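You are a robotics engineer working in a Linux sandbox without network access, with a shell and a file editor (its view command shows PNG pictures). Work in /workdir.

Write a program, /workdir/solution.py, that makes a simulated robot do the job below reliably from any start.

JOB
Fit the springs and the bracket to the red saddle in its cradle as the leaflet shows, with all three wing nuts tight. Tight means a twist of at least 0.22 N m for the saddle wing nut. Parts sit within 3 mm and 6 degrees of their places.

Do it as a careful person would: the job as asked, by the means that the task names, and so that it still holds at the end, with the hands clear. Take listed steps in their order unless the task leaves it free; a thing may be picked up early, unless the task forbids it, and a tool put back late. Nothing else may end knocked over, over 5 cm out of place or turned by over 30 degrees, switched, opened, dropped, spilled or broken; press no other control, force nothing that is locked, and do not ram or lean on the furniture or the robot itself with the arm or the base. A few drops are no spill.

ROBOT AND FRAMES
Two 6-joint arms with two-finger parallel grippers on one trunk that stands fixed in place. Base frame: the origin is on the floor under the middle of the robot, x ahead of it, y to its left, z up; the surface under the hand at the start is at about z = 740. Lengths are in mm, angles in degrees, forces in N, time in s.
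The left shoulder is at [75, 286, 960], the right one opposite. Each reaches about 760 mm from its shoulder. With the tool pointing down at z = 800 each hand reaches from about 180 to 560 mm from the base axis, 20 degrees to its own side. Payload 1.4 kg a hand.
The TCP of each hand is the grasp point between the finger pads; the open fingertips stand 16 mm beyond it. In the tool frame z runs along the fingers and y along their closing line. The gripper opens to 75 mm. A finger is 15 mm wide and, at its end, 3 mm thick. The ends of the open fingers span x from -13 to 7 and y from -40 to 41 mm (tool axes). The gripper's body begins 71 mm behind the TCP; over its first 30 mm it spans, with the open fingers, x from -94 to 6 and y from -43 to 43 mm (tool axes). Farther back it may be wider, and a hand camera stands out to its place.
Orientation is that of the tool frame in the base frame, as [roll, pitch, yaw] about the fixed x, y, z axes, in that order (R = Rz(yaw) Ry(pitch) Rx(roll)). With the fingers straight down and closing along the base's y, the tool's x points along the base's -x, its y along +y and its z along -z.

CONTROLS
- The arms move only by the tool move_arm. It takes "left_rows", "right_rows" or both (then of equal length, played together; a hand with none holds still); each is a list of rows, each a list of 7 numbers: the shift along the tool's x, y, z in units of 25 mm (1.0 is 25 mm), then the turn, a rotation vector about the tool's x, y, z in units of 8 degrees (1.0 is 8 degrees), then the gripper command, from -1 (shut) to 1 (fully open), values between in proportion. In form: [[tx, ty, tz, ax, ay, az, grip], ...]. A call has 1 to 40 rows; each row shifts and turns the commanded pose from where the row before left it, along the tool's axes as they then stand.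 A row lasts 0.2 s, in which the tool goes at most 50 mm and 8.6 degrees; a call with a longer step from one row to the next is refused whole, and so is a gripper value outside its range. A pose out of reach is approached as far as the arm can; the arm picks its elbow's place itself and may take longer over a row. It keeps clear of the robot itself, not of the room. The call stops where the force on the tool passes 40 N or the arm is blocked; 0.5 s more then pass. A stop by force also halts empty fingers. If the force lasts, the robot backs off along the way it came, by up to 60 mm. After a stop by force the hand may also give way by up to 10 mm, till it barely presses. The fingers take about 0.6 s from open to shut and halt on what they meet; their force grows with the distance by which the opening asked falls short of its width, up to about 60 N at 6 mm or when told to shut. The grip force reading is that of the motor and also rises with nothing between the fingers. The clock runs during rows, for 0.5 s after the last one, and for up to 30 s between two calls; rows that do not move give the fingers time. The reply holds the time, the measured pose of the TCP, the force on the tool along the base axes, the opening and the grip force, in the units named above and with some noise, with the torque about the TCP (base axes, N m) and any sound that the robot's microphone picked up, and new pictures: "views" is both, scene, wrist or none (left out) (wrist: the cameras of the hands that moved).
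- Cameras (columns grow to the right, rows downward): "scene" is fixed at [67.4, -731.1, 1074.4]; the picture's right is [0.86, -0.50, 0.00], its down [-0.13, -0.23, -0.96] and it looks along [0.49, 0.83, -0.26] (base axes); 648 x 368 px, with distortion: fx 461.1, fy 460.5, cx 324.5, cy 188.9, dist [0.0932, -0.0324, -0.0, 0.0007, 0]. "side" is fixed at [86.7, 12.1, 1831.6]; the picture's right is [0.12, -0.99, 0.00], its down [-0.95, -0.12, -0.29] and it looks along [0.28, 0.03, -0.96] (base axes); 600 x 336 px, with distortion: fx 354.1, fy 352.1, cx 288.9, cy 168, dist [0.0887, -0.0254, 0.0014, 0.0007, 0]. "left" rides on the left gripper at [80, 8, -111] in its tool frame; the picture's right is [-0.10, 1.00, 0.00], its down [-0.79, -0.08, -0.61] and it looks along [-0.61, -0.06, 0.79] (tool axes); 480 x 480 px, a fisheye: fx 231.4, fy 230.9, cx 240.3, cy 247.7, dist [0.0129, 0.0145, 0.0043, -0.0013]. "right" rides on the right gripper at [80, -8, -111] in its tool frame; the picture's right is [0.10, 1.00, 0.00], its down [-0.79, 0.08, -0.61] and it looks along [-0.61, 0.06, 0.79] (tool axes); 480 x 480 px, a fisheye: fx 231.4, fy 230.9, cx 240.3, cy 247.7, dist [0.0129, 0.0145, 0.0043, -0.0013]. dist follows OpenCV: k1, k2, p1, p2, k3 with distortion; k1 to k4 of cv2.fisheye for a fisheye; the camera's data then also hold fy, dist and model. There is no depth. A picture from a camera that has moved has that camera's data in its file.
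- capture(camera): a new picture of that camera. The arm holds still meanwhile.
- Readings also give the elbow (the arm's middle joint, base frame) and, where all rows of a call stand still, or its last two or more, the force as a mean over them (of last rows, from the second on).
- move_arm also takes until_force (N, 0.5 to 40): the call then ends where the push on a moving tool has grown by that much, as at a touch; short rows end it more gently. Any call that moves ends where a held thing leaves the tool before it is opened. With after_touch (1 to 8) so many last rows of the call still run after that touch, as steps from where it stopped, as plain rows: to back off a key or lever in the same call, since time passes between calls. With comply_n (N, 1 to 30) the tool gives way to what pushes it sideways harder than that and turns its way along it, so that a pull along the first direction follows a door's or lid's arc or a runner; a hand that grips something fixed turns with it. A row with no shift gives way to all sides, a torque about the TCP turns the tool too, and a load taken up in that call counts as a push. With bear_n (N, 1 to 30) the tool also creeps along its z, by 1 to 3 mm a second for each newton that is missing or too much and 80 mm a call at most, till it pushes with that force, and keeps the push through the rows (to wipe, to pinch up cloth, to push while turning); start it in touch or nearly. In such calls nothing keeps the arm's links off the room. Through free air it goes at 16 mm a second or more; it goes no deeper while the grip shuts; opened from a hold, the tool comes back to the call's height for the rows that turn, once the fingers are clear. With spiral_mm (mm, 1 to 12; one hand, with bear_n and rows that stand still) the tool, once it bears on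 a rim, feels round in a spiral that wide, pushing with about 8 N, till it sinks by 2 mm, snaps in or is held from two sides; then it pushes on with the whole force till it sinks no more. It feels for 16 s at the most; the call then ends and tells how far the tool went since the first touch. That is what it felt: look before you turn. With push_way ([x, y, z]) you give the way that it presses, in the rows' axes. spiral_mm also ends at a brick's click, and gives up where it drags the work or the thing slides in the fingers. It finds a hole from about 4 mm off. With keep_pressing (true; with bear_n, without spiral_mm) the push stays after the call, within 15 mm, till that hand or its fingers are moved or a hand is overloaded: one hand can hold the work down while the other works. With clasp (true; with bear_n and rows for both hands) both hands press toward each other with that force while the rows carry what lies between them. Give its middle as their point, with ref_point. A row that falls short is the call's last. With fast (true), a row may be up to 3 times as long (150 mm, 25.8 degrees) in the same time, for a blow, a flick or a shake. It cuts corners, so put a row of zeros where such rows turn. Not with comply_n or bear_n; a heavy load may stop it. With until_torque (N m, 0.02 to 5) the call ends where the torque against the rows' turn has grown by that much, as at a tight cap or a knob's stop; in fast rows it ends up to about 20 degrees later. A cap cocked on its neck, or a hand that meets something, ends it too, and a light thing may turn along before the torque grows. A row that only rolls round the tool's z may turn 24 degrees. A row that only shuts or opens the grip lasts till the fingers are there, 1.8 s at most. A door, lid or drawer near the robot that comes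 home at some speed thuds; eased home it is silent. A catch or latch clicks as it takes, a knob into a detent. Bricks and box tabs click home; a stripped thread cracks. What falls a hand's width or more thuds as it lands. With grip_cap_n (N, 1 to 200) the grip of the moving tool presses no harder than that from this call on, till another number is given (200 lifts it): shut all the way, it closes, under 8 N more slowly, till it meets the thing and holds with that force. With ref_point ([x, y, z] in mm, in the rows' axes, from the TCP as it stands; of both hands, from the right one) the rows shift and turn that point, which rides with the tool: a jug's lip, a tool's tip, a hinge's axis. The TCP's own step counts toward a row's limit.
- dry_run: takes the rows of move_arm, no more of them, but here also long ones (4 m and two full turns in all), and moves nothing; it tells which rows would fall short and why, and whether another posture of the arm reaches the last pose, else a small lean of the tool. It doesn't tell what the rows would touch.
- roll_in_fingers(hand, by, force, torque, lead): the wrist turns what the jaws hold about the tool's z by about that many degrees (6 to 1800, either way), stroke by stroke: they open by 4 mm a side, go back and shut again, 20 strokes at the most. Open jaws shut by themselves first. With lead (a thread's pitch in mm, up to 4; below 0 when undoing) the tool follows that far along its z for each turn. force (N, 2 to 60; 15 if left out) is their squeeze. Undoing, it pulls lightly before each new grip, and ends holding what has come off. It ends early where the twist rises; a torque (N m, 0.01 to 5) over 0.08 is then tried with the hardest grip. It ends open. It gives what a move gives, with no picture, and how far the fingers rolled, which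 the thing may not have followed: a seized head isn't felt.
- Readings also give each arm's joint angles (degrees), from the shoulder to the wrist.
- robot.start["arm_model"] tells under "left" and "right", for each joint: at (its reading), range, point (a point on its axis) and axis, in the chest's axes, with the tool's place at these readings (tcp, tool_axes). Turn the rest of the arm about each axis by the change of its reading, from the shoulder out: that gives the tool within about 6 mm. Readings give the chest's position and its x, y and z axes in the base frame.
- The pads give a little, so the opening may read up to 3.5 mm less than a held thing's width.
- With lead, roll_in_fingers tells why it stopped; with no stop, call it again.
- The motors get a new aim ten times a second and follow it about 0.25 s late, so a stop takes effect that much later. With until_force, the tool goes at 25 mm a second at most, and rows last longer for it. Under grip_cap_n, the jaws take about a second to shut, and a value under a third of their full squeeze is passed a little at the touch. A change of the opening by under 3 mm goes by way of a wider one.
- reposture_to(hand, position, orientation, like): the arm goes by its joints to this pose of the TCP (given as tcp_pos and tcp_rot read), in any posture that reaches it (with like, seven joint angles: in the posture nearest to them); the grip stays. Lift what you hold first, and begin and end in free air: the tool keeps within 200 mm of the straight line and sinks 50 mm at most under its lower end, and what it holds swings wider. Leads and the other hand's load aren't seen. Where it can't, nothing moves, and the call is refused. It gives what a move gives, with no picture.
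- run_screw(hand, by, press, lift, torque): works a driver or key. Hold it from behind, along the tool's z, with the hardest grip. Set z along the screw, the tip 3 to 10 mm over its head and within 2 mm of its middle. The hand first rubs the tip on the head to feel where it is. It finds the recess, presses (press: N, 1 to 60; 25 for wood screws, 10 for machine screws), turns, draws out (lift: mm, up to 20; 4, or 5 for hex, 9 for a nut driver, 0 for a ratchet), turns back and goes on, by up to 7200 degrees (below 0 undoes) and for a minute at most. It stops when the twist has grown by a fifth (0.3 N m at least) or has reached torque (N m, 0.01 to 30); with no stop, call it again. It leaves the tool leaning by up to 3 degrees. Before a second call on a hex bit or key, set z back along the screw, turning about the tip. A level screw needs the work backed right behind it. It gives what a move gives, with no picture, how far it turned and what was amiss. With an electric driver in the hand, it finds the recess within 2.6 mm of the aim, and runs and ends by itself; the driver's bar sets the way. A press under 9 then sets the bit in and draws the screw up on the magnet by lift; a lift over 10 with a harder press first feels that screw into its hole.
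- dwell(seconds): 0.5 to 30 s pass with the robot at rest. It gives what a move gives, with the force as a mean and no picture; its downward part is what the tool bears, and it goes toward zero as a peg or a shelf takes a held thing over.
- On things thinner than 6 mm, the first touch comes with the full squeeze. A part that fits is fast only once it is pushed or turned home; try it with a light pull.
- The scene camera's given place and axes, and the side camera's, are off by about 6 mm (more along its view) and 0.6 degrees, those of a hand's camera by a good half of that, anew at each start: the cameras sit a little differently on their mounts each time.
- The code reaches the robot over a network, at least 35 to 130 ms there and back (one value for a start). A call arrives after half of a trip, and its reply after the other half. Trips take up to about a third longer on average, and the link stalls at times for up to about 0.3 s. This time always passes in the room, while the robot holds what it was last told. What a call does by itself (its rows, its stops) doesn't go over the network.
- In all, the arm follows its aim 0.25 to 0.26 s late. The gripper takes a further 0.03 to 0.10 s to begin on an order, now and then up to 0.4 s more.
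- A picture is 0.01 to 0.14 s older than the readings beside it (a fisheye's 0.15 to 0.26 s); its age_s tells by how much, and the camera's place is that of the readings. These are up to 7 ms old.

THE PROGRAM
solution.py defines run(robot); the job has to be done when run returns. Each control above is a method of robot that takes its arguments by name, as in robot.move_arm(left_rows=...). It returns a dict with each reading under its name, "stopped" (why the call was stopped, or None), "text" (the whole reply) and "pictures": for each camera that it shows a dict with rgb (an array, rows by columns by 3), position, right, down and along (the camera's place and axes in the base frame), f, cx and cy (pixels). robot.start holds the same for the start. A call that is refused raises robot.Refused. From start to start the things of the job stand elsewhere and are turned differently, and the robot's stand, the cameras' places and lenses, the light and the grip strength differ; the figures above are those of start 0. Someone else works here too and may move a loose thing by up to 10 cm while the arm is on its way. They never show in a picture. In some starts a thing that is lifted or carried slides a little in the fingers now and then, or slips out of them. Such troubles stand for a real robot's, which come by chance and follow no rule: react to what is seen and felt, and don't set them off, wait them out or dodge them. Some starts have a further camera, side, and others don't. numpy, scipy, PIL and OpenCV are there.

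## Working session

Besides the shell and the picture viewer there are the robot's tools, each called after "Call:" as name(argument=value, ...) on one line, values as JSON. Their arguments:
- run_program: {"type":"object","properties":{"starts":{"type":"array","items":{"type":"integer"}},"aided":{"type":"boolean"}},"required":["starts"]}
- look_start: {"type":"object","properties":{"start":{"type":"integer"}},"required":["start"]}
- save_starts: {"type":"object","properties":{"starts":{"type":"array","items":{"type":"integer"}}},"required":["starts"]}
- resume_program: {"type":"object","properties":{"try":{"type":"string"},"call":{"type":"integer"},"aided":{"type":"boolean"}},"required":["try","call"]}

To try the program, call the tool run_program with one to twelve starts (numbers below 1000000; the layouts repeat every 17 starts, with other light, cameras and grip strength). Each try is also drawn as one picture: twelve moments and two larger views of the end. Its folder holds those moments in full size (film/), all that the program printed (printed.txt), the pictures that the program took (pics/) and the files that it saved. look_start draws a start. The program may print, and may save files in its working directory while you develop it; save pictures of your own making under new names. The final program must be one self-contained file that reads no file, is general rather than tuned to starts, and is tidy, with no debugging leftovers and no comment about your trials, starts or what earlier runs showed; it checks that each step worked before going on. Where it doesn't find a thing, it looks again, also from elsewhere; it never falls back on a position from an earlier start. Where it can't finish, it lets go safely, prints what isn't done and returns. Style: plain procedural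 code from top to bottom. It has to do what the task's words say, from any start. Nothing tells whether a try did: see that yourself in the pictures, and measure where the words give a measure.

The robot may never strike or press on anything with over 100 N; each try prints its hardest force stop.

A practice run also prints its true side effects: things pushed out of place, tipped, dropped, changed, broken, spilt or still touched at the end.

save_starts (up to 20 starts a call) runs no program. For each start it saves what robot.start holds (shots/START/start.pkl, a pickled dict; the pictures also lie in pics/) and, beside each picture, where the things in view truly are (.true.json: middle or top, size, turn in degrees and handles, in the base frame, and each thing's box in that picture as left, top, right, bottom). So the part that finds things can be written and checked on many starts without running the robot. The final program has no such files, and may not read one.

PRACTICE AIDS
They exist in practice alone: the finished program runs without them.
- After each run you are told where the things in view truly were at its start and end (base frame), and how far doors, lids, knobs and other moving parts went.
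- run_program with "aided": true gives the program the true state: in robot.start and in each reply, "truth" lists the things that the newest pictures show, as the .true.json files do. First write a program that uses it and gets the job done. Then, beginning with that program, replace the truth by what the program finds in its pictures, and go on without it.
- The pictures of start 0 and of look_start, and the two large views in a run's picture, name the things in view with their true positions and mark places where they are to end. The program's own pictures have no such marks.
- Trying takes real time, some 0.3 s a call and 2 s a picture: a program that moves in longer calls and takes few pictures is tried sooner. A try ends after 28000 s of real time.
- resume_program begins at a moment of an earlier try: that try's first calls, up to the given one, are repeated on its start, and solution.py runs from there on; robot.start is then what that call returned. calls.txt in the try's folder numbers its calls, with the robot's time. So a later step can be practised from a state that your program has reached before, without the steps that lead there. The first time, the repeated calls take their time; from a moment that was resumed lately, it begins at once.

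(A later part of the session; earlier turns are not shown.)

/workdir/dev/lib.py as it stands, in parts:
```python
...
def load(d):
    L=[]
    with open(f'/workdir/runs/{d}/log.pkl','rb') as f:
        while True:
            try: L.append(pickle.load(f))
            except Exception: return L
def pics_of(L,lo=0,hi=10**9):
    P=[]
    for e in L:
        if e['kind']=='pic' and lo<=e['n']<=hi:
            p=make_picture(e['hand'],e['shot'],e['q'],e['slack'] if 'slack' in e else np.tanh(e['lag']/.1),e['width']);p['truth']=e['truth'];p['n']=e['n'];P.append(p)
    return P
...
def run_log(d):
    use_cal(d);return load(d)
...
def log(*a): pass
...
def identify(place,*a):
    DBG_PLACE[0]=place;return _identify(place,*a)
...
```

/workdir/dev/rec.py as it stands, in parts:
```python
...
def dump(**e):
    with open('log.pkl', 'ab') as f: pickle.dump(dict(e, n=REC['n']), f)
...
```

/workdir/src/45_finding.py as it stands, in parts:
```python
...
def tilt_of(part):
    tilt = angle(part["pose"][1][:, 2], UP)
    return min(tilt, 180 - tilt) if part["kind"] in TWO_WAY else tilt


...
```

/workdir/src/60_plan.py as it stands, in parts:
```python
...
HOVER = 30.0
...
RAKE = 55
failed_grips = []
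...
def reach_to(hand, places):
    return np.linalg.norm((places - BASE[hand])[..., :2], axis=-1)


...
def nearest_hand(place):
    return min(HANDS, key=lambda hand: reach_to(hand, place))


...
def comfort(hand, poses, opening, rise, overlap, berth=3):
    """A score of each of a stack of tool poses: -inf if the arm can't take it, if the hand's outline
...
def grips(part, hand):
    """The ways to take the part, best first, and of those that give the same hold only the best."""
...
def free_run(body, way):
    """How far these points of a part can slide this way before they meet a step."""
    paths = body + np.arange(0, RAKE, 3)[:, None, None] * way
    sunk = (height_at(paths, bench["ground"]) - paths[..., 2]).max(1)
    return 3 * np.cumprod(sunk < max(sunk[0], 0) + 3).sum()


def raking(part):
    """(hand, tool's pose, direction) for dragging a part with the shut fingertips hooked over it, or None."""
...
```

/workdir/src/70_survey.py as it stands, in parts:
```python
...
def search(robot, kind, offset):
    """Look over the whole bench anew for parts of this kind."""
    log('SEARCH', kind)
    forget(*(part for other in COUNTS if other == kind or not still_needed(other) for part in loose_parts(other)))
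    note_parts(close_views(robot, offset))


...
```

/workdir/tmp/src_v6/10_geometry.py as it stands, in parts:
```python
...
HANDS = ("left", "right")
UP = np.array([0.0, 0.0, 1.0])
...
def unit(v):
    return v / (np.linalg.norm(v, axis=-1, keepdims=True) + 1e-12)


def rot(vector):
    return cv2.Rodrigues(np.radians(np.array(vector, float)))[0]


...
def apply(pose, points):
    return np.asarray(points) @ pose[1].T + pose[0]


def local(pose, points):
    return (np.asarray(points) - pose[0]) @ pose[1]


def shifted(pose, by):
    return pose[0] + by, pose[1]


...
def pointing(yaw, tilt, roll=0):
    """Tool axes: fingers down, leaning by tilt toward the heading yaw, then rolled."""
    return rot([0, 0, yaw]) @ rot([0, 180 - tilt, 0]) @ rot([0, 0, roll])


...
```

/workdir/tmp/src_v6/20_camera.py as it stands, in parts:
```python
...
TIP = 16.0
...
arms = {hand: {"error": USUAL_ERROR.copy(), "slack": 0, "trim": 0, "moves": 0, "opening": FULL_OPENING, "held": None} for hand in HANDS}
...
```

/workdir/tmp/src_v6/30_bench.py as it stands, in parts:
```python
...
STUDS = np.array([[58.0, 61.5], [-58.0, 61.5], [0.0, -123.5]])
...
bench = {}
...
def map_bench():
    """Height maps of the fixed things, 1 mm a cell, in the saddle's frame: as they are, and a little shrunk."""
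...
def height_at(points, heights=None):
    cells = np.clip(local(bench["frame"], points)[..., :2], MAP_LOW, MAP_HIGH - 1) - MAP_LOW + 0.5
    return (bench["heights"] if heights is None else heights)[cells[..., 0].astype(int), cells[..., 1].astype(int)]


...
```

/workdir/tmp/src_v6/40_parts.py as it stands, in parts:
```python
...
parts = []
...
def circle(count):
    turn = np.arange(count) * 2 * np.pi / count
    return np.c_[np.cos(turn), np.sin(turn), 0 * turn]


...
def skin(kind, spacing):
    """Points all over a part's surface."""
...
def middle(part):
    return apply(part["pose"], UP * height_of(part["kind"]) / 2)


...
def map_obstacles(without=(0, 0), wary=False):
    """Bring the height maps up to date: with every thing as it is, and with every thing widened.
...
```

```bash
cd /workdir && cat src/50_motion.py && cat dev/lib.py | head -60
```

```text
# ---------------------------------------------------------------- moving an arm
# "aim" is the commanded posture. A moving joint trails it by FRICTION degrees; a joint that is
# held back pushes with STIFFNESS N m for each further degree.

FRICTION = np.array([0.3, 0.55, 0.38, 0.33, 0.33, 0.33])
STIFFNESS = np.radians([80.0, 80, 80, 10, 10, 10])
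PARKED = {"left": np.array([35.0, -10, 95, 75, 0, 0]), "right": np.array([-35.0, -10, 95, 75, 0, 0])}
STRETCHED_ELBOW = 45.0
# The hand's outermost points, and how far they have to stay from the plinth and from the arm's own middle line.
HAND_CORNERS = np.array([(x, side * y, z) for x, y, z in ((80, 6, -129), (-81, 45, -59), (-4, 31, -2), (-5, 47, -54))
                         for side in (-1, 1)])
PLINTH_BERTH, ARM_BERTH = 36.0, 72.0


def take_readings(reply):
    for hand in HANDS:
        axes = Rotation.from_euler("xyz", reply[hand + "_tcp_rot"], degrees=True).as_matrix()
        arms[hand].update(q=inverse(hand, (np.array(reply[hand + "_tcp_pos"]), axes)),
                          width=reply[hand + "_gripper_width"], force=np.array(reply[hand + "_wrist_force"]),
                          torque=np.array(reply[hand + "_wrist_torque"]))


def joints(hand):
    arm = arms[hand]
    return arm["q"] - arm["error"][12:18] * arm["slack"]


def tool_pose(hand, q=None):
    return true_tool(hand, joints(hand) if q is None else q, 0, arms[hand]["error"])


def rigid_postures(hand, poses):
    """The joint angles for a pose or a stack of them, if the joints didn't flex."""
    error = arms[hand]["error"]
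    stand = true_stand(hand, error)
    return inverse(hand, (local(stand, poses[0]), stand[1].T @ poses[1])) - error[:6]


def posture(hand, pose):
    """The joint angles that truly put the tool at this pose."""
    flex, q = arms[hand]["error"][6:12], rigid_postures(hand, pose)
    return q - flex * gravity_torque(hand, q - flex * gravity_torque(hand, q))


def body_gap(q):
    """For a stack of postures: how much nearer the hand may come to the robot's own body."""
    pitch = np.cumsum(q[:, 1:4], axis=1) - [0, ELBOW_BEND, 0]
    links = np.sin(np.radians(pitch[..., None] + [0, 0, 90])) * [1, 0, 1]
    tool = Rotation.from_euler("YXZ", np.c_[pitch[:, 2], q[:, 4:]], degrees=True).as_matrix()
    points = ([UPPER_ARM, FOREARM, WRIST] @ links)[:, None] + (TOOL + HAND_CORNERS) @ np.swapaxes(tool, 1, 2)
    off_upper_arm = points - np.maximum((points * links[:, :1]).sum(2, keepdims=True), 0) * links[:, :1]
    out, side, up = np.moveaxis(points + [SHOULDER, 0, 0], 2, 0)
    arm = np.minimum(np.linalg.norm(off_upper_arm, axis=2), np.linalg.norm([out, side, np.maximum(up, 0)], axis=0))
    ahead = out * np.cos(np.radians(q[:, :1])) - side * np.sin(np.radians(q[:, :1]))
    x, _, z = BASE["left"]
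    plinth = np.hypot(np.maximum(x + ahead - PLINTH_FRONT, 0), np.maximum(z + up - PLINTH_TOP, 0))
    return np.minimum(arm - ARM_BERTH, plinth - PLINTH_BERTH).min(1)


def joint_room(hand, poses):
    """For a stack of poses: about how many degrees the joints are from their limits and the hand from the body."""
    q = rigid_postures(hand, poses)
    room = np.minimum(q - JOINT_LOW, JOINT_HIGH - q).min(1)
    folded = (room > 0) & (q[:, 2] > 100)
    if folded.any():
        room[folded] = np.minimum(room[folded], body_gap(q[folded]) / 1.5)
    return room


def set_aim(robot, hand, q):
    """Command this posture outright: rows are relative, so the aim drifts a little with each move."""
    arm, goal, side = arms[hand], np.clip(q, JOINT_LOW, JOINT_HIGH), 1 if hand == "right" else -1
    position, axes = forward(hand, goal)
    readings = np.insert(goal * [side, 1, 1, 1, side, side] + [0, 0, 0, 0, 90, 0], 2, 0)
    arm.update(aim=q, moves=0)
    with suppress(robot.Refused):
        take_readings(robot.reposture_to(hand=hand, position=position.tolist(), like=readings.tolist(),
                                         orientation=Rotation.from_matrix(axes).as_euler("xyz", degrees=True).tolist()))
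        arm["aim"] = goal


def track_slack(arm, start, aims):
    """Follow each motor through its backlash, on its way from start to where it is read now."""
    motors = [start]
    for aim in aims:
        motors.append(np.clip(motors[-1], aim - FRICTION / 2, aim + FRICTION / 2))
    steps = np.diff(motors, axis=0)
    shares = np.abs(steps) + 1e-6
    for step in steps + (arm["q"] - motors[-1]) * shares / shares.sum(0):
        arm["slack"] = np.clip(arm["slack"] + step / np.maximum(arm["error"][12:18], 0.02), -1, 1)


def play(robot, hand, path, opening=None, **options):
    """Command the postures of the path, one row each, with more rows where a step is too long."""
    arm = arms[hand]
    arm["opening"] = arm["opening"] if opening is None else opening
    grip = float(np.clip(2 * arm["opening"] / FULL_OPENING - 1, -1, 1))
    rows, aims, pose, todo = [], [arm["aim"]], forward(hand, arm["aim"]), list(path)
    while todo:
        following = forward(hand, todo[0])
        shift, turn = local(pose, following[0]), rotvec(pose[1].T @ following[1])
        pieces = int(max(np.linalg.norm(shift) / 49, np.linalg.norm(turn) / 8.5)) + 1
        if pieces > 1:
            todo[:1] = np.linspace(aims[-1], todo[0], pieces + 1)[1:]
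            continue
        rows.append([float(v) for v in (*shift / 25, *turn / 8, grip)])
        aims.append(todo.pop(0))
        pose = following
    for first in range(0, len(rows), 40):
        start = arm["q"]
        reply = robot.move_arm(**{hand + "_rows": rows[first:first + 40]}, **options)
        take_readings(reply)
        if reply["stopped"] or "out of reach" in reply["text"]:
            set_aim(robot, hand, arm["q"])
            return False
        track_slack(arm, start, aims[first + 1:first + 41])
        arm.update(aim=aims[min(first + 40, len(rows))], moves=arm["moves"] + 1)
    return True


def set_fingers(robot, hand, opening, **options):
    play(robot, hand, [arms[hand]["aim"]] * 2, opening, **options)
    return arms[hand]["width"]


def jacobian(hand, q, point=np.zeros(3)):
    """How far a point of the tool goes for one radian of each joint."""
    tool, points, axes = chain(hand, q)
    return np.cross(axes, apply(tool, point) - points)


def working_point(hand):
    """The point, in the tool's frame, at which the hand pushes: the held part's hole, or the fingertips."""
    held = arms[hand]["held"]
    return apply(held["hold"], hole_of(held["kind"])) if held else TIP * UP


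def leaning(hand, q, force):
    """How far the joints' aims have to lead for the hand to bear its load and push with this force."""
    torque, held = jacobian(hand, q, working_point(hand)) @ force, arms[hand]["held"]
    if held:
        torque += WEIGHTS.get(held["kind"], 0) * jacobian(hand, q, held["hold"][0])[:, 2]
    return arms[hand]["trim"] + torque / 1000 / STIFFNESS


def follow(robot, hand, poses, push=np.zeros(3), opening=None, **options):
    """Take the tool through the poses, one row each, with each joint's aim leading by its friction.
    push is the force for the tool to exert, throughout or at each pose."""
    trailing, path = joints(hand), []
    for pose, force in zip(poses, np.broadcast_to(push, (len(poses), 3))):
        q = posture(hand, pose)
        trailing = np.clip(trailing, q - 0.3, q + 0.3)
        path.append(q + FRICTION * np.tanh((q - trailing) / 0.12) + leaning(hand, q, force))
    return play(robot, hand, np.clip(path, JOINT_LOW - 2, JOINT_HIGH + 2), opening, **options)


def straight(start, goal, speed):
    """Poses along a straight line, slowing down toward its end."""
    shift, turn = goal[0] - start[0], rotvec(goal[1] @ start[1].T)
    count = int(max(np.linalg.norm(shift), 2 * np.linalg.norm(turn)) / (0.13 * speed)) + 2
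    return [(start[0] + t * shift, rot(t * turn) @ start[1]) for t in np.sin(np.linspace(0, np.pi / 2, count + 1)[1:])]


def glide(robot, hand, goal, speed=50.0, **options):
    return follow(robot, hand, straight(tool_pose(hand), goal, speed), **options)


def retrim(hand, goal):
    """Trim the joints' aims by what they have fallen short of a pose in free air."""
    arms[hand]["trim"] = np.clip(arms[hand]["trim"] + 0.5 * (posture(hand, goal) - joints(hand)), -1, 1)


def settle(robot, hand, goal, within=1.0):
    """Glide to a pose in free air, again and again till the hand is so near it."""
    point = working_point(hand)
    for _ in range(4):
        glide(robot, hand, goal, 40)
        retrim(hand, goal)
        if np.linalg.norm((apply(goal, point) - apply(tool_pose(hand), point))[:2]) < within:
            break


def relax(robot, hand, push=np.zeros(3), opening=None):
    """Stay in place, and push with no more than this force."""
    return play(robot, hand, [arms[hand]["q"] + leaning(hand, arms[hand]["q"], push)] * 2, opening)


def take_picture(robot, hand):
    arm = arms[hand]
    if arm["q"][2] < STRETCHED_ELBOW:
        take_readings(robot.dwell(seconds=1))
    shot = robot.capture(camera=hand)["pictures"][hand]
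    return make_picture(hand, shot, arm["q"], arm["slack"], arm["width"])


@cache
def tool_points(width):
    """Points on the ends of the fingers, and points on the rest of the hand and its camera."""
    heights, front, back, thick = np.array(FINGER_SECTIONS[::-1]).T

    def fingers(levels, spacing):
        return [(x, side * (width / 2 + y), z) for z in levels for side in (-1, 1)
                for rear in [np.interp(z, heights, back)] for y in (0, np.interp(z, heights, thick))
                for x in np.linspace(rear, np.interp(z, heights, front), int((6 - rear) / spacing) + 2)]

    body = [(x, y, z) for x in np.linspace(-94, 8, 6) for y in np.linspace(-50, 50, 6) for z in (-68, -100)]
    camera = [(80 + 19 * np.sin(a), y, -111 + 19 * np.cos(a)) for a in np.arange(-1.2, 3, 0.6) for y in (-18, 0, 18)]
    bar = [(x, y, -125) for x in (20, 40, 60) for y in (-15, 15)]
    return np.array(fingers((TIP, 12, 7, 1, -6, -14), 5)), np.array(fingers((-28, -44, -60), 18) + body + camera + bar)


def height_over(poses, points, heights):
    """For a stack of tool poses: the least height of these points of the tool over a height map."""
    places = poses[0][:, None] + points @ np.swapaxes(poses[1], 1, 2)
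    return (places[..., 2] - height_at(places, heights)).min(1)


def clearance(poses, width):
    """For a stack of tool poses: the least height of the fingers' ends over the things on the bench,
    and that of the rest of the hand."""
    ends, rest = tool_points(width)
    return height_over(poses, ends, bench["near"]), height_over(poses, rest, bench["wide"])


def stack(poses):
    return np.array([pose[0] for pose in poses]), np.array([pose[1] for pose in poses])


def raised(hand, q, by):
    """The posture with the hand lifted from the shoulder by about so much. A folded arm also opens."""
    points = chain(hand, q)[1]
    lift, opens = np.degrees(by / np.linalg.norm(points[3] - points[1])), np.interp(q[2], [115, 145], [0, 0.6])
    return np.clip(q + lift * np.array([0, opens / 2 - 1, -opens, 0.8 + opens / 2, 0, 0]), JOINT_LOW, JOINT_HIGH)


def route(hand, goal, width):
    """The corners of the lowest path to the posture that stays well clear of the things on the bench
    and of the robot's body."""
    start, held = arms[hand]["aim"], arms[hand]["held"]
    ends, rest = tool_points(width)
    points = np.vstack([ends[::3], rest] + ([apply(held["hold"], skin(held["kind"], 8))] if held else []))

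    def shortfall(a, b, margin=None):
        path = np.linspace(a, b, int(np.abs(b - a).max() / 1.5) + 2)
        over, beside = height_over(stack([tool_pose(hand, q) for q in path]), points, bench["wide"]), body_gap(path)
        margin = margin or min(over[0] - 2, 12)
        return max(margin - over.min(), 0) + 3 * max(min(body_gap(np.array([start, goal])).min() - 1, 4) - beside.min(), 0)

    lifts = (0, 25, 50, 80, 120, 170)
    ways_out = [[raised(hand, q, by) for by in lifts] for q in (start, goal)]
    dips = [[shortfall(ways[0], way) for way in ways] for ways in ways_out]
    best = None
    for first, second in sorted(np.ndindex(len(lifts), len(lifts)), key=sum):
        corners = [start, ways_out[0][first], ways_out[1][second], goal]
        lack = shortfall(*corners[1:3], min(12 + np.abs(goal - start).max(), 32)) + dips[0][first] + dips[1][second]
        if best is None or lack < best[0] - 1:
            best = lack, corners
        if lack == 0:
            break
    return best[1]


def paced(hand, corners):
    """Rows that speed up and slow down smoothly from each corner to the next."""
    path = []
    for a, b in zip(corners, corners[1:]):
        length = max(np.abs(b - a).max() / 5.5, np.linalg.norm(forward(hand, b)[0] - forward(hand, a)[0]) / 35)
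        length *= np.interp(min(a[2], b[2]), [JOINT_LOW[2], STRETCHED_ELBOW], [2.5, 1])
        if length > 0.01:
            steps = np.minimum(np.hanning(int(length) + 4)[1:-1], 0.6)
            path += list(a + np.outer(np.cumsum(steps) / steps.sum(), b - a))
    return path + [corners[-1]] * 2


def travel(robot, hand, goal, opening=None):
    """Go to a posture through free air, after the other arm has made room. Returns whether it got there."""
    other = HANDS[hand == "left"]
    for _ in range(2):
        if np.abs(arms[other]["aim"] - PARKED[other]).max() > 3:
            play(robot, other, paced(other, route(other, PARKED[other], arms[other]["width"])))
    if arms[hand]["moves"] > 12:
        set_aim(robot, hand, arms[hand]["aim"])
    corners = route(hand, np.clip(goal, JOINT_LOW, JOINT_HIGH), max(arms[hand]["width"], opening or 0))
    return play(robot, hand, paced(hand, corners), opening)


import pickle,glob,time,sys,json,os
for _f in sorted(glob.glob('/workdir/src/*.py')): exec(compile(open(_f).read(),_f,'exec'))
np.set_printoptions(suppress=True, precision=2, linewidth=200)
def rd(r,h): return np.array(r[h+'_tcp_pos'],float),Rotation.from_euler('xyz',r[h+'_tcp_rot'],degrees=True).as_matrix()
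def old_pics(s,cal=True,run='004'):
    L=pickle.load(open(f'/workdir/runs/{run}_start{s}/log.pkl','rb'));P=[];T={}
    for h in HANDS: arms[h]['error']=pickle.load(open(f'/workdir/tmp/cal{s}.pkl','rb'))[h] if cal else USUAL_ERROR.copy()
    for e in L:
        h=e['hand'];q=inverse(h,rd(e['read'],h));P.append(make_picture(h,e['pic'],q,np.tanh((inverse(h,e['cmd'])-q)/.1),e['read'][h+'_gripper_width']))
        for t in e['truth']:
            if not any(k[0]==t['name'] and np.abs(np.array(k[1])-t['centre']).max()<4 for k in T): T[(t['name'],tuple(t['centre']))]=t
    return P,list(T.values())
def grid_img(ims,cols):
    ims=list(ims)
    while len(ims)%cols: ims.append(ims[0]*0)
    return np.vstack([np.hstack(ims[i:i+cols]) for i in range(0,len(ims),cols)])
def zoom(p,X,size,n=600):
    e=p['camera'][0];d=unit(np.array(X,float)-e);r=unit(np.cross(d,UP));dn=np.cross(d,r)
    u=np.linspace(-size/2,size/2,n);g=X+u[None,:,None]*r+u[:,None,None]*dn
    return np.ascontiguousarray(sample(p['rgb'],project(p,g),cv2.INTER_LANCZOS4)[...,::-1])
def ortho(P,low,high,z,step=1.0,power=4):
    g=level_grid(low,high,z,step);acc=0;ws=1e-30
    for p in P:
        px=project(p,g);d=g-p['camera'][0];r=np.linalg.norm(d,axis=-1)
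        w=sample(cv2.erode(p['open'],np.ones((9,9))),px,cv2.INTER_NEAREST)*((-d[...,2]/r)/(r/200))**power
        acc=acc+sample(p['rgb'],px,cv2.INTER_CUBIC)*w[...,None];ws=ws+w
    return np.ascontiguousarray(np.uint8(acc/ws[...,None])[...,::-1])
def layout(s):
    T=[]
    for f in sorted(glob.glob(f'/workdir/shots/{s%17}/pics/*.true.json')):
        for t in json.load(open(f))['things']:
            if not any(k['name']==t['name'] and np.abs(np.array(k['centre'])-t['centre']).max()<4 for k in T): T.append(t)
    return T
def load(d):
    L=[]
    with open(f'/workdir/runs/{d}/log.pkl','rb') as f:
        while True:
            try: L.append(pickle.load(f))
            except Exception: return L
def pics_of(L,lo=0,hi=10**9):
    P=[]
    for e in L:
        if e['kind']=='pic' and lo<=e['n']<=hi:
            p=make_picture(e['hand'],e['shot'],e['q'],e['slack'] if 'slack' in e else np.tanh(e['lag']/.1),e['width']);p['truth']=e['truth'];p['n']=e['n'];P.append(p)
    return P
def use_cal(d):
    f=f'/workdir/tmp/good_{d}.pkl'
    if d[:3]>'013': c=[e for e in load(d) if e['kind']=='cal'][0]
    else:
        if not os.path.exists(f): good_pics(d)
        c=pickle.load(open(f,'rb'))
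    bench.update(frame=c['frame'],saddle=c['saddle'],rest=c['saddle'],home=c['saddle']);map_bench()
    for h in HANDS: arms[h]['error']=c['error'][h]
    return c
def run_log(d):
    use_cal(d);return load(d)
def good_pics(d):
    f=f'/workdir/tmp/good_{d}.pkl'
    if d[:3]=='004': P=old_pics(int(d[9:]),False)[0][::1]
    else:
```

```bash
cd /workdir && nproc && cat > dev/t_pan.py <<'EOF'
# recoverable share of the pan for a washer with the bracket fitted
import sys;sys.path.insert(0,'/workdir/dev')
exec(open('/workdir/dev/lib.py').read())
from multiprocessing import Pool
run=sys.argv[1];step=float(sys.argv[2])
L=run_log(run)
st=[e for e in L if e['kind']=='state' and e['todo'] and e['todo'][0]==('washer',1)][0]
base=[p for p in st['parts'] if 'stud' in p]; bench.update(st['bench']); bench['saddle']=bench['rest']; del L
def one(xy):
    X=apply(bench['frame'],[*xy,758.0]);part=dict(kind='washer',pose=(X,np.eye(3)),support=1,checked=True)
    if np.abs(height_at(X+11*circle(16))-758).max()>1 or np.linalg.norm(STUDS-xy,axis=1).min()<27: return ' '
    failed_grips.clear()
    for k in range(4):
        parts[:]=base+[part];map_obstacles(part['pose'][0])
        if any(grips(part,h) for h in HANDS): return '.123'[k]
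        plan=raking(part)
        if not plan: return 'X' if k==0 else 'x'
        map_obstacles(part['pose'][0])
        drag=plan[2]*(RAKE if abs(np.linalg.norm(plan[2])-1)<.01 else 1);failed_grips.append(plan[1])
        tip=apply(plan[1],TIP*UP);way=unit(drag);length=np.linalg.norm(drag)-max(0,(middle(part)-tip)@way-11)
        X=part['pose'][0]
        for d in range(int(length)):
            if height_at(X+way+9*circle(16),bench['near']).max()>759: break
            X=X+way
        part['pose']=(X,np.eye(3))
    return 'L'
xs=np.arange(84,-85,-step);ys=np.arange(144,-150,-step);t=time.time()
with Pool(os.cpu_count()) as P: R=P.map(one,[np.array([x,y]) for x in xs for y in ys],1)
print(run,bench['frame'][0],time.time()-t)
for i,x in enumerate(xs): print('%4d'%x,' '.join(R[i*len(ys):(i+1)*len(ys)]))
EOF
export OMP_NUM_THREADS=1 OPENBLAS_NUM_THREADS=1; timeout 250 python dev/t_pan.py 020_start283 14
```

```text
2
```

```bash
cd /workdir && pkill -f t_pan; cat > dev/t_one.py <<'EOF'
import sys;sys.path.insert(0,'/workdir/dev')
exec(open('/workdir/dev/lib.py').read())
f='/workdir/tmp/pan_states.pkl'
if not os.path.exists(f):
    S={}
    for run,n in (('020_start283',658),('020_start285',711),('020_start282',758),('020_start291',786)):
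        L=load(run);S[run]=([e for e in L if e['kind']=='cal'][0],[e for e in L if e['kind']=='state' and e['n']<=n][-1])
    pickle.dump(S,open(f,'wb'))
S=pickle.load(open(f,'rb'))
def use(run):
    c,st=S[run]
    for h in HANDS: arms[h]['error']=c['error'][h]
    bench.update(st['bench']);bench['saddle']=bench['rest'];map_bench();parts[:]=[p for p in st['parts'] if 'stud' in p];failed_grips.clear()
if __name__=='__main__':
  for run,X in (('020_start283',(510,131)),('020_start285',(557,175)),('020_start282',(430,277))):
    use(run);part=dict(kind='washer',pose=(np.r_[X,758.],np.eye(3)),support=1,checked=True);parts.append(part);map_obstacles(part['pose'][0])
    t=time.time();g=[len(grips(part,h)) for h in HANDS];t1=time.time();r=raking(part);t2=time.time()
    print(run,bench['frame'][0],local(bench['frame'],part['pose'][0]),reach_to('left',part['pose'][0]),g,t1-t,r is not None,t2-t1)
EOF
export OMP_NUM_THREADS=1 OPENBLAS_NUM_THREADS=1; time timeout 100 python dev/t_one.py
```

```text
020_start283 [466.66 190.37   0.  ] [ 43.34 -59.37 758.  ] 480.68804853043724 [0, 0] 0.6618218421936035 True 3.141904830932617
020_start285 [517.03 141.69  -0.  ] [ 39.97  33.31 758.  ] 512.4782922231926 [0, 0] 0.5429980754852295 False 2.994615316390991
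020_start282 [365.05 239.67  -0.  ] [ 64.95  37.33 758.  ] 370.71417561242515 [0, 0] 0.5794730186462402 False 2.949355363845825
real	0m12.584s
user	0m11.745s
sys	0m0.780s
```

```bash
cd /workdir && cat > /tmp/t.py <<'EOF'
exec(open('/workdir/dev/t_one.py').read().split("if __name__")[0])
for run,X in (('020_start285',(557,175)),('020_start282',(430,277))):
    use(run);part=dict(kind='washer',pose=(np.r_[X,758.],np.eye(3)),support=1,checked=True);parts.append(part);map_obstacles(part['pose'][0])
    hand, centre, body = nearest_hand(middle(part)), middle(part), apply(part["pose"], skin(part["kind"], 4))
    # any way to put shut fingertips on the washer, and slide
    best=[]
    for hand in HANDS:
      combos=list(product(range(0,360,15),range(0,76,5),range(-180,180,15)))
      axes=np.array([pointing(*c) for c in combos]) if hand==HANDS[0] else axes
      poses=centre+UP-TIP*axes[:,:,2],axes
      sc=comfort(hand,poses,0,HOVER,6,-5);ok=np.isfinite(sc);print(run,hand,ok.sum(),[ (combos[i],round(sc[i],1)) for i in np.argsort(-sc)[:5] if ok[i]])
      if ok.any():
        for b in range(0,360,30):
          way=rot(b*UP)[:,0]
          print('  ',b,free_run(body,way),[int(np.isfinite(np.min([comfort(hand,shifted((poses[0][ok],axes[ok]),d*way*s),0,HOVER,6,-5) for s in (.5,1)],0)).sum()) for d in (15,30,55)],end=';')
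        print()
EOF
export OMP_NUM_THREADS=1 OPENBLAS_NUM_THREADS=1; time timeout 100 python /tmp/t.py
```

```text
020_start285 left 0 []
020_start285 right 0 []
020_start282 left 54 [((105, 15, -180), 5.7), ((120, 15, -165), 5.5), ((105, 20, -180), 5.3), ((120, 15, -150), 5.2), ((135, 20, -135), 4.5)]
   0 30 [6, 0, 0];   30 21 [4, 0, 0];   60 39 [0, 0, 0];   90 57 [0, 0, 0];   120 57 [0, 0, 0];   150 57 [0, 0, 0];   180 57 [10, 1, 0];   210 57 [19, 6, 0];   240 57 [34, 17, 8];   270 57 [46, 39, 0];   300 27 [32, 0, 0];   330 27 [5, 0, 0];
020_start282 right 0 []
real	0m1.447s
user	0m1.329s
sys	0m0.115s
```

```bash
cd /workdir && python - <<'EOF'
import glob,re
import numpy as np
R={}
for f in sorted(glob.glob('runs/01[789]*/log.txt')+glob.glob('runs/020*/log.txt')):
    kind=None;last=None
    for l in open(f):
        m=re.search(r'PUT ON (\w+)',l)
        if m: kind=m[1]
        m=re.search(r'lowered \[([^\]]*)\]',l)
        if m: last=float(m[1].split()[2])
        if 'FITTED' in l and last is not None:
            R.setdefault(kind,[]).append((last,f[5:18],'NOT' in l));last=None
for k,v in R.items(): print(k,len(v),sorted(v)[-6:])
EOF
cat > /tmp/t2.py <<'EOF'
import sys;sys.path.insert(0,'/workdir/dev')
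exec(open('/workdir/dev/lib.py').read())
_prior=prior;seen=[]
def prior(p): seen.append(p);return _prior(p)
for run in sys.argv[1:]:
    L=run_log(run);n=[e for e in L if e['kind']=='cal'][0]['n'];P=pics_of(L,0,n);T={}
    for p in P:
        for t in p['truth']:
            if t['name']=='spring cup': T[tuple(np.round(np.array(t['centre'])/15))]=t
    for t in T.values():
        seen.clear();identify(np.array(t['centre'],float),['cup'],P)
        f=lambda lo,hi:max([(round(p['area']*(.3+p['support'])),round(p['support'],2)) for p in seen if lo<=tilt_of(p)<hi],default=None)
        print(run,t['centre'],f(0,1),f(150,181),flush=True)
EOF
export OMP_NUM_THREADS=1 OPENBLAS_NUM_THREADS=1; (timeout 70 python /tmp/t2.py 019_start270 019_start271 019_start272 019_start273 019_start274 019_start275 & timeout 70 python /tmp/t2.py 019_start276 019_start277 019_start278 019_start279 019_start280 019_start281; wait)
```

```text
pad 89 [(1.68, '017_start260/', False), (1.7, '019_start280/', False), (1.76, '017_start264/', False), (1.76, '017_start268/', False), (1.98, '017_start267/', False), (8.02, '017_start262/', True)]
spring 57 [(5.87, '017_start256/', False), (5.95, '017_start265/', False), (6.4, '020_start285/', False), (6.49, '019_start276/', False), (6.64, '019_start271/', False), (6.74, '019_start272/', False)]
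spacer 28 [(4.22, '017_start268/', False), (4.32, '019_start273/', False), (4.34, '017_start258/', False), (4.42, '019_start277/', False), (5.22, '020_start285/', False), (6.06, '019_start280/', False)]
cup 55 [(6.72, '017_start268/', False), (6.8, '017_start264/', False), (6.99, '017_start266/', False), (7.17, '019_start280/', False), (7.27, '017_start258/', False), (9.15, '020_start291/', False)]
washer 71 [(2.45, '019_start270/', False), (2.6, '017_start256/', False), (2.61, '019_start278/', False), (3.01, '019_start278/', False), (3.09, '020_start282/', True), (3.37, '019_start278/', False)]
019_start276 [509.0, -115.0, 754.0] (397, 0.56) (313, 0.4)
019_start270 [710.0, -94.0, 745.0] (323, 0.73) (260, 0.55)
019_start276 [321.0, 100.0, 745.0] (396, 0.49) (299, 0.32)
019_start270 [474.0, -274.0, 745.0] (323, 0.59) (259, 0.43)
019_start277 [475.0, -155.0, 754.0] (244, 0.54) (186, 0.36)
019_start271 [298.0, -193.0, 745.0] (445, 0.55) (369, 0.42)
019_start277 [528.0, -81.0, 754.0] (387, 0.63) (266, 0.36)
019_start271 [673.0, -193.0, 745.0] (302, 0.74) (233, 0.53)
019_start278 [670.0, -219.0, 745.0] (305, 0.71) (243, 0.52)
019_start272 [474.0, -70.0, 754.0] (454, 0.62) (345, 0.41)
019_start278 [322.0, 99.0, 745.0] (466, 0.54) (324, 0.32)
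019_start272 [708.0, -221.0, 745.0] (260, 0.7) (212, 0.54)
019_start279 [451.0, -55.0, 754.0] (421, 0.61) (304, 0.37)
019_start273 [565.0, -336.0, 745.0] (306, 0.55) (205, 0.38)
019_start279 [277.0, 123.0, 745.0] (385, 0.46) (341, 0.39)
019_start273 [508.0, -313.0, 745.0] (316, 0.55) (248, 0.38)
019_start280 [312.0, 167.0, 745.0] (445, 0.49) (350, 0.34)
019_start274 [362.0, -83.0, 745.0] (451, 0.56) (303, 0.31)
019_start280 [479.0, -106.0, 754.0] (448, 0.58) (313, 0.34)
019_start274 [565.0, -325.0, 746.0] (311, 0.6) (244, 0.4)
019_start281 [536.0, -65.0, 749.0] (49, 0.35) (65, 0.29)
019_start281 [346.0, -335.0, 745.0] (477, 0.6) (344, 0.37)
019_start275 [501.0, -290.0, 745.0] (293, 0.58) (228, 0.4)
019_start275 [687.0, -57.0, 745.0] (306, 0.72) (258, 0.56)
```

```bash
cd /workdir && grep -H "by edges" runs/01[789]*/log.txt runs/020*/log.txt | awk '$NF>0.33' | sed 's/runs.//; s/.log.txt//; s/  */ /g; s/by edges washer//' | cut -c1-130 | head -40; grep -H "PLAN washer" runs/01[789]*/log.txt | grep -v "tilt 0.00" | sed 's/runs.//; s/.log.txt//; s/  */ /g' | cut -c1-120 | head -20
```

```text
020_start282:[464 1076]  [489.05 297.67 740. ] 0.54 0.41 [493.22 300.96 753.07] 0.51
020_start282:[578 1347]  [ 180.05 -125.33 740. ] 0.86 0.50 [ 178.51 -116.72 749.17] 0.65
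020_start282:[803 1885]  [426.05 -20.33 749. ] 0.87 0.47 [434.57 -10.31 760.2 ] 0.40
020_start285:[618 1447]  [350.03 13.69 740. ] 0.80 0.48 [346.94 7.31 751.14] 0.46
020_start285:[667 1558]  [329.03 -67.31 740. ] 0.82 0.44 [328.82 -75.77 749.8 ] 0.53
020_start285:[921 2091]  [554.03 172.69 758. ] 0.84 0.55 [556.74 170.7 768.58] 0.38
017_start258:[517 1231] PLAN washer 1 [ 427.74 -170.07 752.53] tilt 21.04 right grip 9.72 lean 0.00 w 22 False 9.36
017_start258:[527 1264] PLAN washer 1 [ 428.22 -169.82 752.96] tilt 23.56 right grip 10.31 lean 0.00 w 22 False 9.70
017_start258:[581 1387] PLAN washer 2 [425.85 -60.07 755.14] tilt 44.41 right grip -0.88 lean 5.00 w 22 False 0.21
017_start258:[592 1423] PLAN washer 2 [425.36 -60.41 755.17] tilt 44.88 right grip -0.39 lean 0.00 w 22 False -0.83
017_start260:[416 950] PLAN washer 0 [ 413.5 -121.39 756.19] tilt 0.58 right grip 10.09 lean 2.50 w 22 False 10.27
017_start265:[474 1114] PLAN washer 2 [ 294.15 -130.23 753.88] tilt 22.91 right grip -4.66 lean -7.50 w 22 False -4.83
017_start265:[485 1147] PLAN washer 2 [ 295.25 -129.48 753.61] tilt 25.68 right grip -5.14 lean 0.00 w 22 False -5.52
017_start269:[604 1413] PLAN washer 2 [347.39 -1.96 754.12] tilt 29.29 right grip 9.45 lean -2.50 w 22 False 9.29
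017_start269:[615 1451] PLAN washer 2 [347.56 -1.89 754.17] tilt 29.32 right grip 9.27 lean -2.50 w 22 False 9.10
019_start272:[477 1185] PLAN washer 0 [410.73 -56.07 756.25] tilt 1.44 right grip 9.60 lean 2.50 w 22 False 9.81
019_start275:[598 1425] PLAN washer 1 [ 427.41 -170.25 752.46] tilt 21.35 right grip 9.61 lean 0.00 w 22 False 9.38
019_start275:[608 1459] PLAN washer 1 [ 428.16 -169.66 753.23] tilt 23.25 right grip 10.47 lean 0.00 w 22 False 10.01
019_start275:[664 1590] PLAN washer 2 [425.46 -61.66 755.79] tilt 33.39 right grip 3.01 lean -7.50 w 22 False 3.49
019_start275:[675 1628] PLAN washer 2 [425.6 -60.23 755.61] tilt 45.16 right grip 2.35 lean 40.00 w 22 False 3.42
019_start277:[435 1054] PLAN washer 0 [ 412.97 -121.64 756.98] tilt 0.61 right grip 9.89 lean 5.00 w 22 False 10.16
019_start278:[426 977] PLAN washer 0 [ 399.47 -119.97 754.56] tilt 33.12 right grip 10.36 lean 5.00 w 22 False 10.11
019_start278:[437 1016] PLAN washer 0 [ 399.09 -119.98 755.03] tilt 33.47 right grip 10.51 lean 5.00 w 22 False 10.00
019_start278:[547 1271] PLAN washer 2 [411.62 -70.27 748.79] tilt 0.92
```

```bash
cd /workdir && for r in 282 285; do grep -h "by edges\|LIES\|PLAN washer\|MISSING\|INJECT\|GAVE\|FITTED washer\|RAKE" runs/020_start$r/log.txt | awk '!/by edges/ || $NF>0.33' | sed 's/  */ /g; s/array//g' | cut -c1-135 | head -42; echo; done
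```

```text
[436 1016] PLAN washer 0 [ 386.21 -102.99 750. ] tilt 0.00 left grip 5.09 lean 5.00 w 22 True 10.38
[464 1076] by edges washer [489.05 297.67 740. ] 0.54 0.41 [493.22 300.96 753.07] 0.51
[464 1076] LIES [([270.0, -42.0, 750.0], 0), ([424.0, 303.0, 814.0], 0), ([292.0, -128.0, 754.0], 24)]
[464 1076] MISSING 1 [([424.0, 303.0, 814.0], 0)]
[504 1167] MISSING 2 [424.0, 303.0, 814.0] 0
[512 1204] INJECT washer [424.91 302.49 813.13] 2.13 0.58 [424.0, 303.0, 814.0] 0
[512 1204] PLAN washer 0 [424.91 302.49 813.13] tilt 2.13 left grip 7.62 lean 0.00 w 22 False 9.27
[538 1256] LIES [([270.0, -42.0, 750.0], 0), ([425.0, 301.0, 821.0], 46), ([292.0, -128.0, 754.0], 24)]
[538 1256] MISSING 1 [([425.0, 301.0, 821.0], 46)]
[578 1347] by edges washer [ 180.05 -125.33 740. ] 0.86 0.50 [ 178.51 -116.72 749.17] 0.65
[578 1347] MISSING 2 [425.0, 301.0, 821.0] 46
[586 1379] INJECT washer [426.82 299.13 821.64] 41.20 0.54 [425.0, 301.0, 821.0] 46
[586 1379] PLAN washer 0 [426.82 299.13 821.64] tilt 41.20 left grip 10.08 lean 5.00 w 22 False 3.42
[606 1424] INJECT washer [428.81 297.74 822.43] 85.51 0.47 [428.0, 298.0, 823.0] 90
[606 1424] PLAN washer 0 [271.21 -44.21 750. ] tilt 0.00 left grip 4.41 lean 5.00 w 22 True 9.00
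[658 1532] NOT FITTED washer 0 0.93 TRUE [-1, 1, 2] z812 t7/0
[684 1577] FITTED washer 0 1.18 TRUE [-1, 1, 1] z813 t0/0
[684 1577] PLAN washer 1 [ 294.62 -129.07 752.74] tilt 27.14 right grip 9.33 lean 0.00 w 22 False 9.14
[693 1607] PLAN washer 1 [ 294.47 -129.16 754.16] tilt 25.22 right grip 10.17 lean -2.50 w 22 False 9.44
[720 1665] LIES [([423.0, 304.0, 814.0], 0), ([430.0, 277.0, 759.0], 180), ([326.0, -91.0, 750.0], 180)]
[720 1665] MISSING 1 [([430.0, 277.0, 759.0], 180)]
[758 1751] PLAN washer 1 [327.5 -92.08 750. ] tilt 0.00 left grip 4.41 lean 5.00 w 22 True 10.05
[779 1822] PLAN washer 1 [327.53 -92.35 750. ] tilt 0.00 left grip 4.07 lean 5.00 w 22 True 9.71
[803 1885] by edges washer [426.05 -20.33 749. ] 0.87 0.47 [434.57 -10.31 760.2 ] 0.40
[803 1885] INJECT washer [325.27 -88.96 758.86] 86.70 0.35 [324.0, -88.0, 759.0] 90
[803 1885] PLAN washer 1 [325.27 -88.96 758.86] tilt 86.70 right grip 5.71 lean 0.00 w 22 False -2.68
[828 1936] LIES [([423.0, 304.0, 814.0], 0), ([430.0, 277.0, 759.0], 180), ([332.0, -83.0, 750.0], 0)]
[828 1936] PLAN washer 1 [429.64 277.15 759. ] tilt 0.00
[844 1967] PLAN washer 1 [429.64 277.15 759. ] tilt 0.00
[860 1995] PLAN washer 1 [429.64 277.15 759. ] tilt 0.00
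[876 2022] PLAN washer 1 [429.64 277.15 759. ] tilt 0.00
[931 2135] PLAN washer 1 [429.51 277. 759. ] tilt 0.00
[947 2191] PLAN washer 1 [429.51 277. 759. ] tilt 0.00
[963 2218] PLAN washer 1 [429.51 277. 759. ] tilt 0.00
[979 2247] PLAN washer 1 [429.51 277. 759. ] tilt 0.00
[995 2271] PLAN washer 1 [429.51 277. 759. ] tilt 0.00
[1011 2298] PLAN washer 1 [429.51 277. 759. ] tilt 0.00
[1027 2324] PLAN washer 1 [429.51 277. 759. ] tilt 0.00
[1043 2352] PLAN washer 1 [429.51 277. 759. ] tilt 0.00
[1059 2378] PLAN washer 1 [429.51 277. 759. ] tilt 0.00
[1076 2405] GAVE UP washer 1
[1076 2405] PLAN washer 2 [429.51 277. 759. ] tilt 0.00

[434 1004] PLAN washer 0 [ 414.58 -106.42 750. ] tilt 0.00 right grip 7.50 lean 0.00 w 22 False 7.29
[460 1066] LIES [([404.0, -86.0, 750.0], 0), ([410.0, -156.0, 750.0], 0), ([534.0, -216.0, 750.0], 0)]
[460 1066] PLAN washer 0 [406.62 -85.39 750. ] tilt 0.00 left grip 4.83 lean -7.50 w 22 True 6.67
[488 1130] LIES [([557.0, 175.0, 759.0], 0), ([410.0, -156.0, 750.0], 0), ([534.0, -216.0, 750.0], 0)]
[488 1130] PLAN washer 0 [ 412.78 -155.19 750. ] tilt 0.00 left grip -1.18 lean 25.00 w 22 True 2.98
[512 1196] PLAN washer 0 [ 420.7 -180.52 750. ] tilt 0.00 right grip 7.50 lean 0.00 w 22 False 1.30
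[529 1236] PLAN washer 0 [383.99 -42.18 741. ] tilt 0.00 left grip 5.29 lean -7.50 w 22 True 7.09
[565 1320] FITTED washer 0 1.58 TRUE [-1, -1, 1] z813 t0/0
[565 1320] PLAN washer 1 [ 536.29 -215.89 750. ] tilt 0.00 right grip 6.81 lean 0.00 w 22 False 6.61
[592 1383] LIES [([557.0, 175.0, 759.0], 0), ([574.0, 202.0, 814.0], 0), ([386.0, -41.0, 741.0], 0)]
[592 1383] PLAN washer 1 [387.92 -41.05 741. ] tilt 0.00 left grip 6.14 lean 0.00 w 22 True 10.29
[618 1447] by edges washer [350.03 13.69 740. ] 0.80 0.48 [346.94 7.31 751.14] 0.46
[618 1447] LIES [([557.0, 175.0, 759.0], 0), ([574.0, 202.0, 814.0], 0), ([386.0, -39.0, 741.0], 0)]
[618 1447] MISSING 1 [([386.0, -39.0, 741.0], 0)]
[667 1558] by edges washer [329.03 -67.31 740. ] 0.82 0.44 [328.82 -75.77 749.8 ] 0.53
[667 1558] MISSING 2 [557.0, 175.0, 759.0] 0
[675 1586] PLAN washer 1 [387.6 -38.93 741. ] tilt 0.00 left grip 6.14 lean 0.00 w 22 True 10.29
[711 1657] FITTED washer 1 1.53 TRUE [-1, -2, 1] z813 t0/0
[711 1657] PLAN washer 2 [557.77 176.56 759. ] tilt 0.00
[737 1721] LIES [([557.0, 175.0, 759.0], 0), ([574.0, 201.0, 814.0], 0), ([457.0, 202.0, 814.0], 0)]
[737 1721] PLAN washer 2 [557.77 176.56 759. ] tilt 0.00
[762 1785] LIES [([557.0, 175.0, 759.0], 0), ([574.0, 201.0, 814.0], 0), ([457.0, 202.0, 814.0], 0)]
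[762 1785] PLAN washer 2 [557.77 176.56 759. ] tilt 0.00
[779 1823] PLAN washer 2 [557.77 176.56 759. ] tilt 0.00
[795 1852] PLAN washer 2 [557.77 176.56 759. ] tilt 0.00
[811 1879] PLAN washer 2 [557.77 176.56 759. ] tilt 0.00
[827 1906] PLAN washer 2 [557.77 176.56 759. ] tilt 0.00
[843 1933] PLAN washer 2 [557.77 176.56 759. ] tilt 0.00
[859 1961] PLAN washer 2 [557.77 176.56 759. ] tilt 0.00
[921 2091] by edges washer [554.03 172.69 758. ] 0.84 0.55 [556.74 170.7 768.58] 0.38
[921 2091] PLAN washer 2 [556.74 170.7 768.58] tilt 86.07
[930 2121] PLAN washer 2 [558.03 175.86 759. ] tilt 0.00
[947 2158] PLAN washer 2 [558.03 175.86 759. ] tilt 0.00
[963 2187] PLAN washer 2 [558.03 175.86 759. ] tilt 0.00
[979 2216] PLAN washer 2 [558.03 175.86 759. ] tilt 0.00
[995 2242] PLAN washer 2 [558.03 175.86 759. ] tilt 0.00
[1009 2264] GAVE UP washer 2
[1034 2322] LIES [([391.0, -95.0, 760.0], 0), ([543.0, -299.0, 751.0], 0), ([381.0, -131.0, 760.0], 0)]
[1063 2394] LIES [([391.0, -95.0, 760.0], 0), ([543.0, -299.0, 751.0], 0), ([404.0, -161.0, 757.0], 90)]
```

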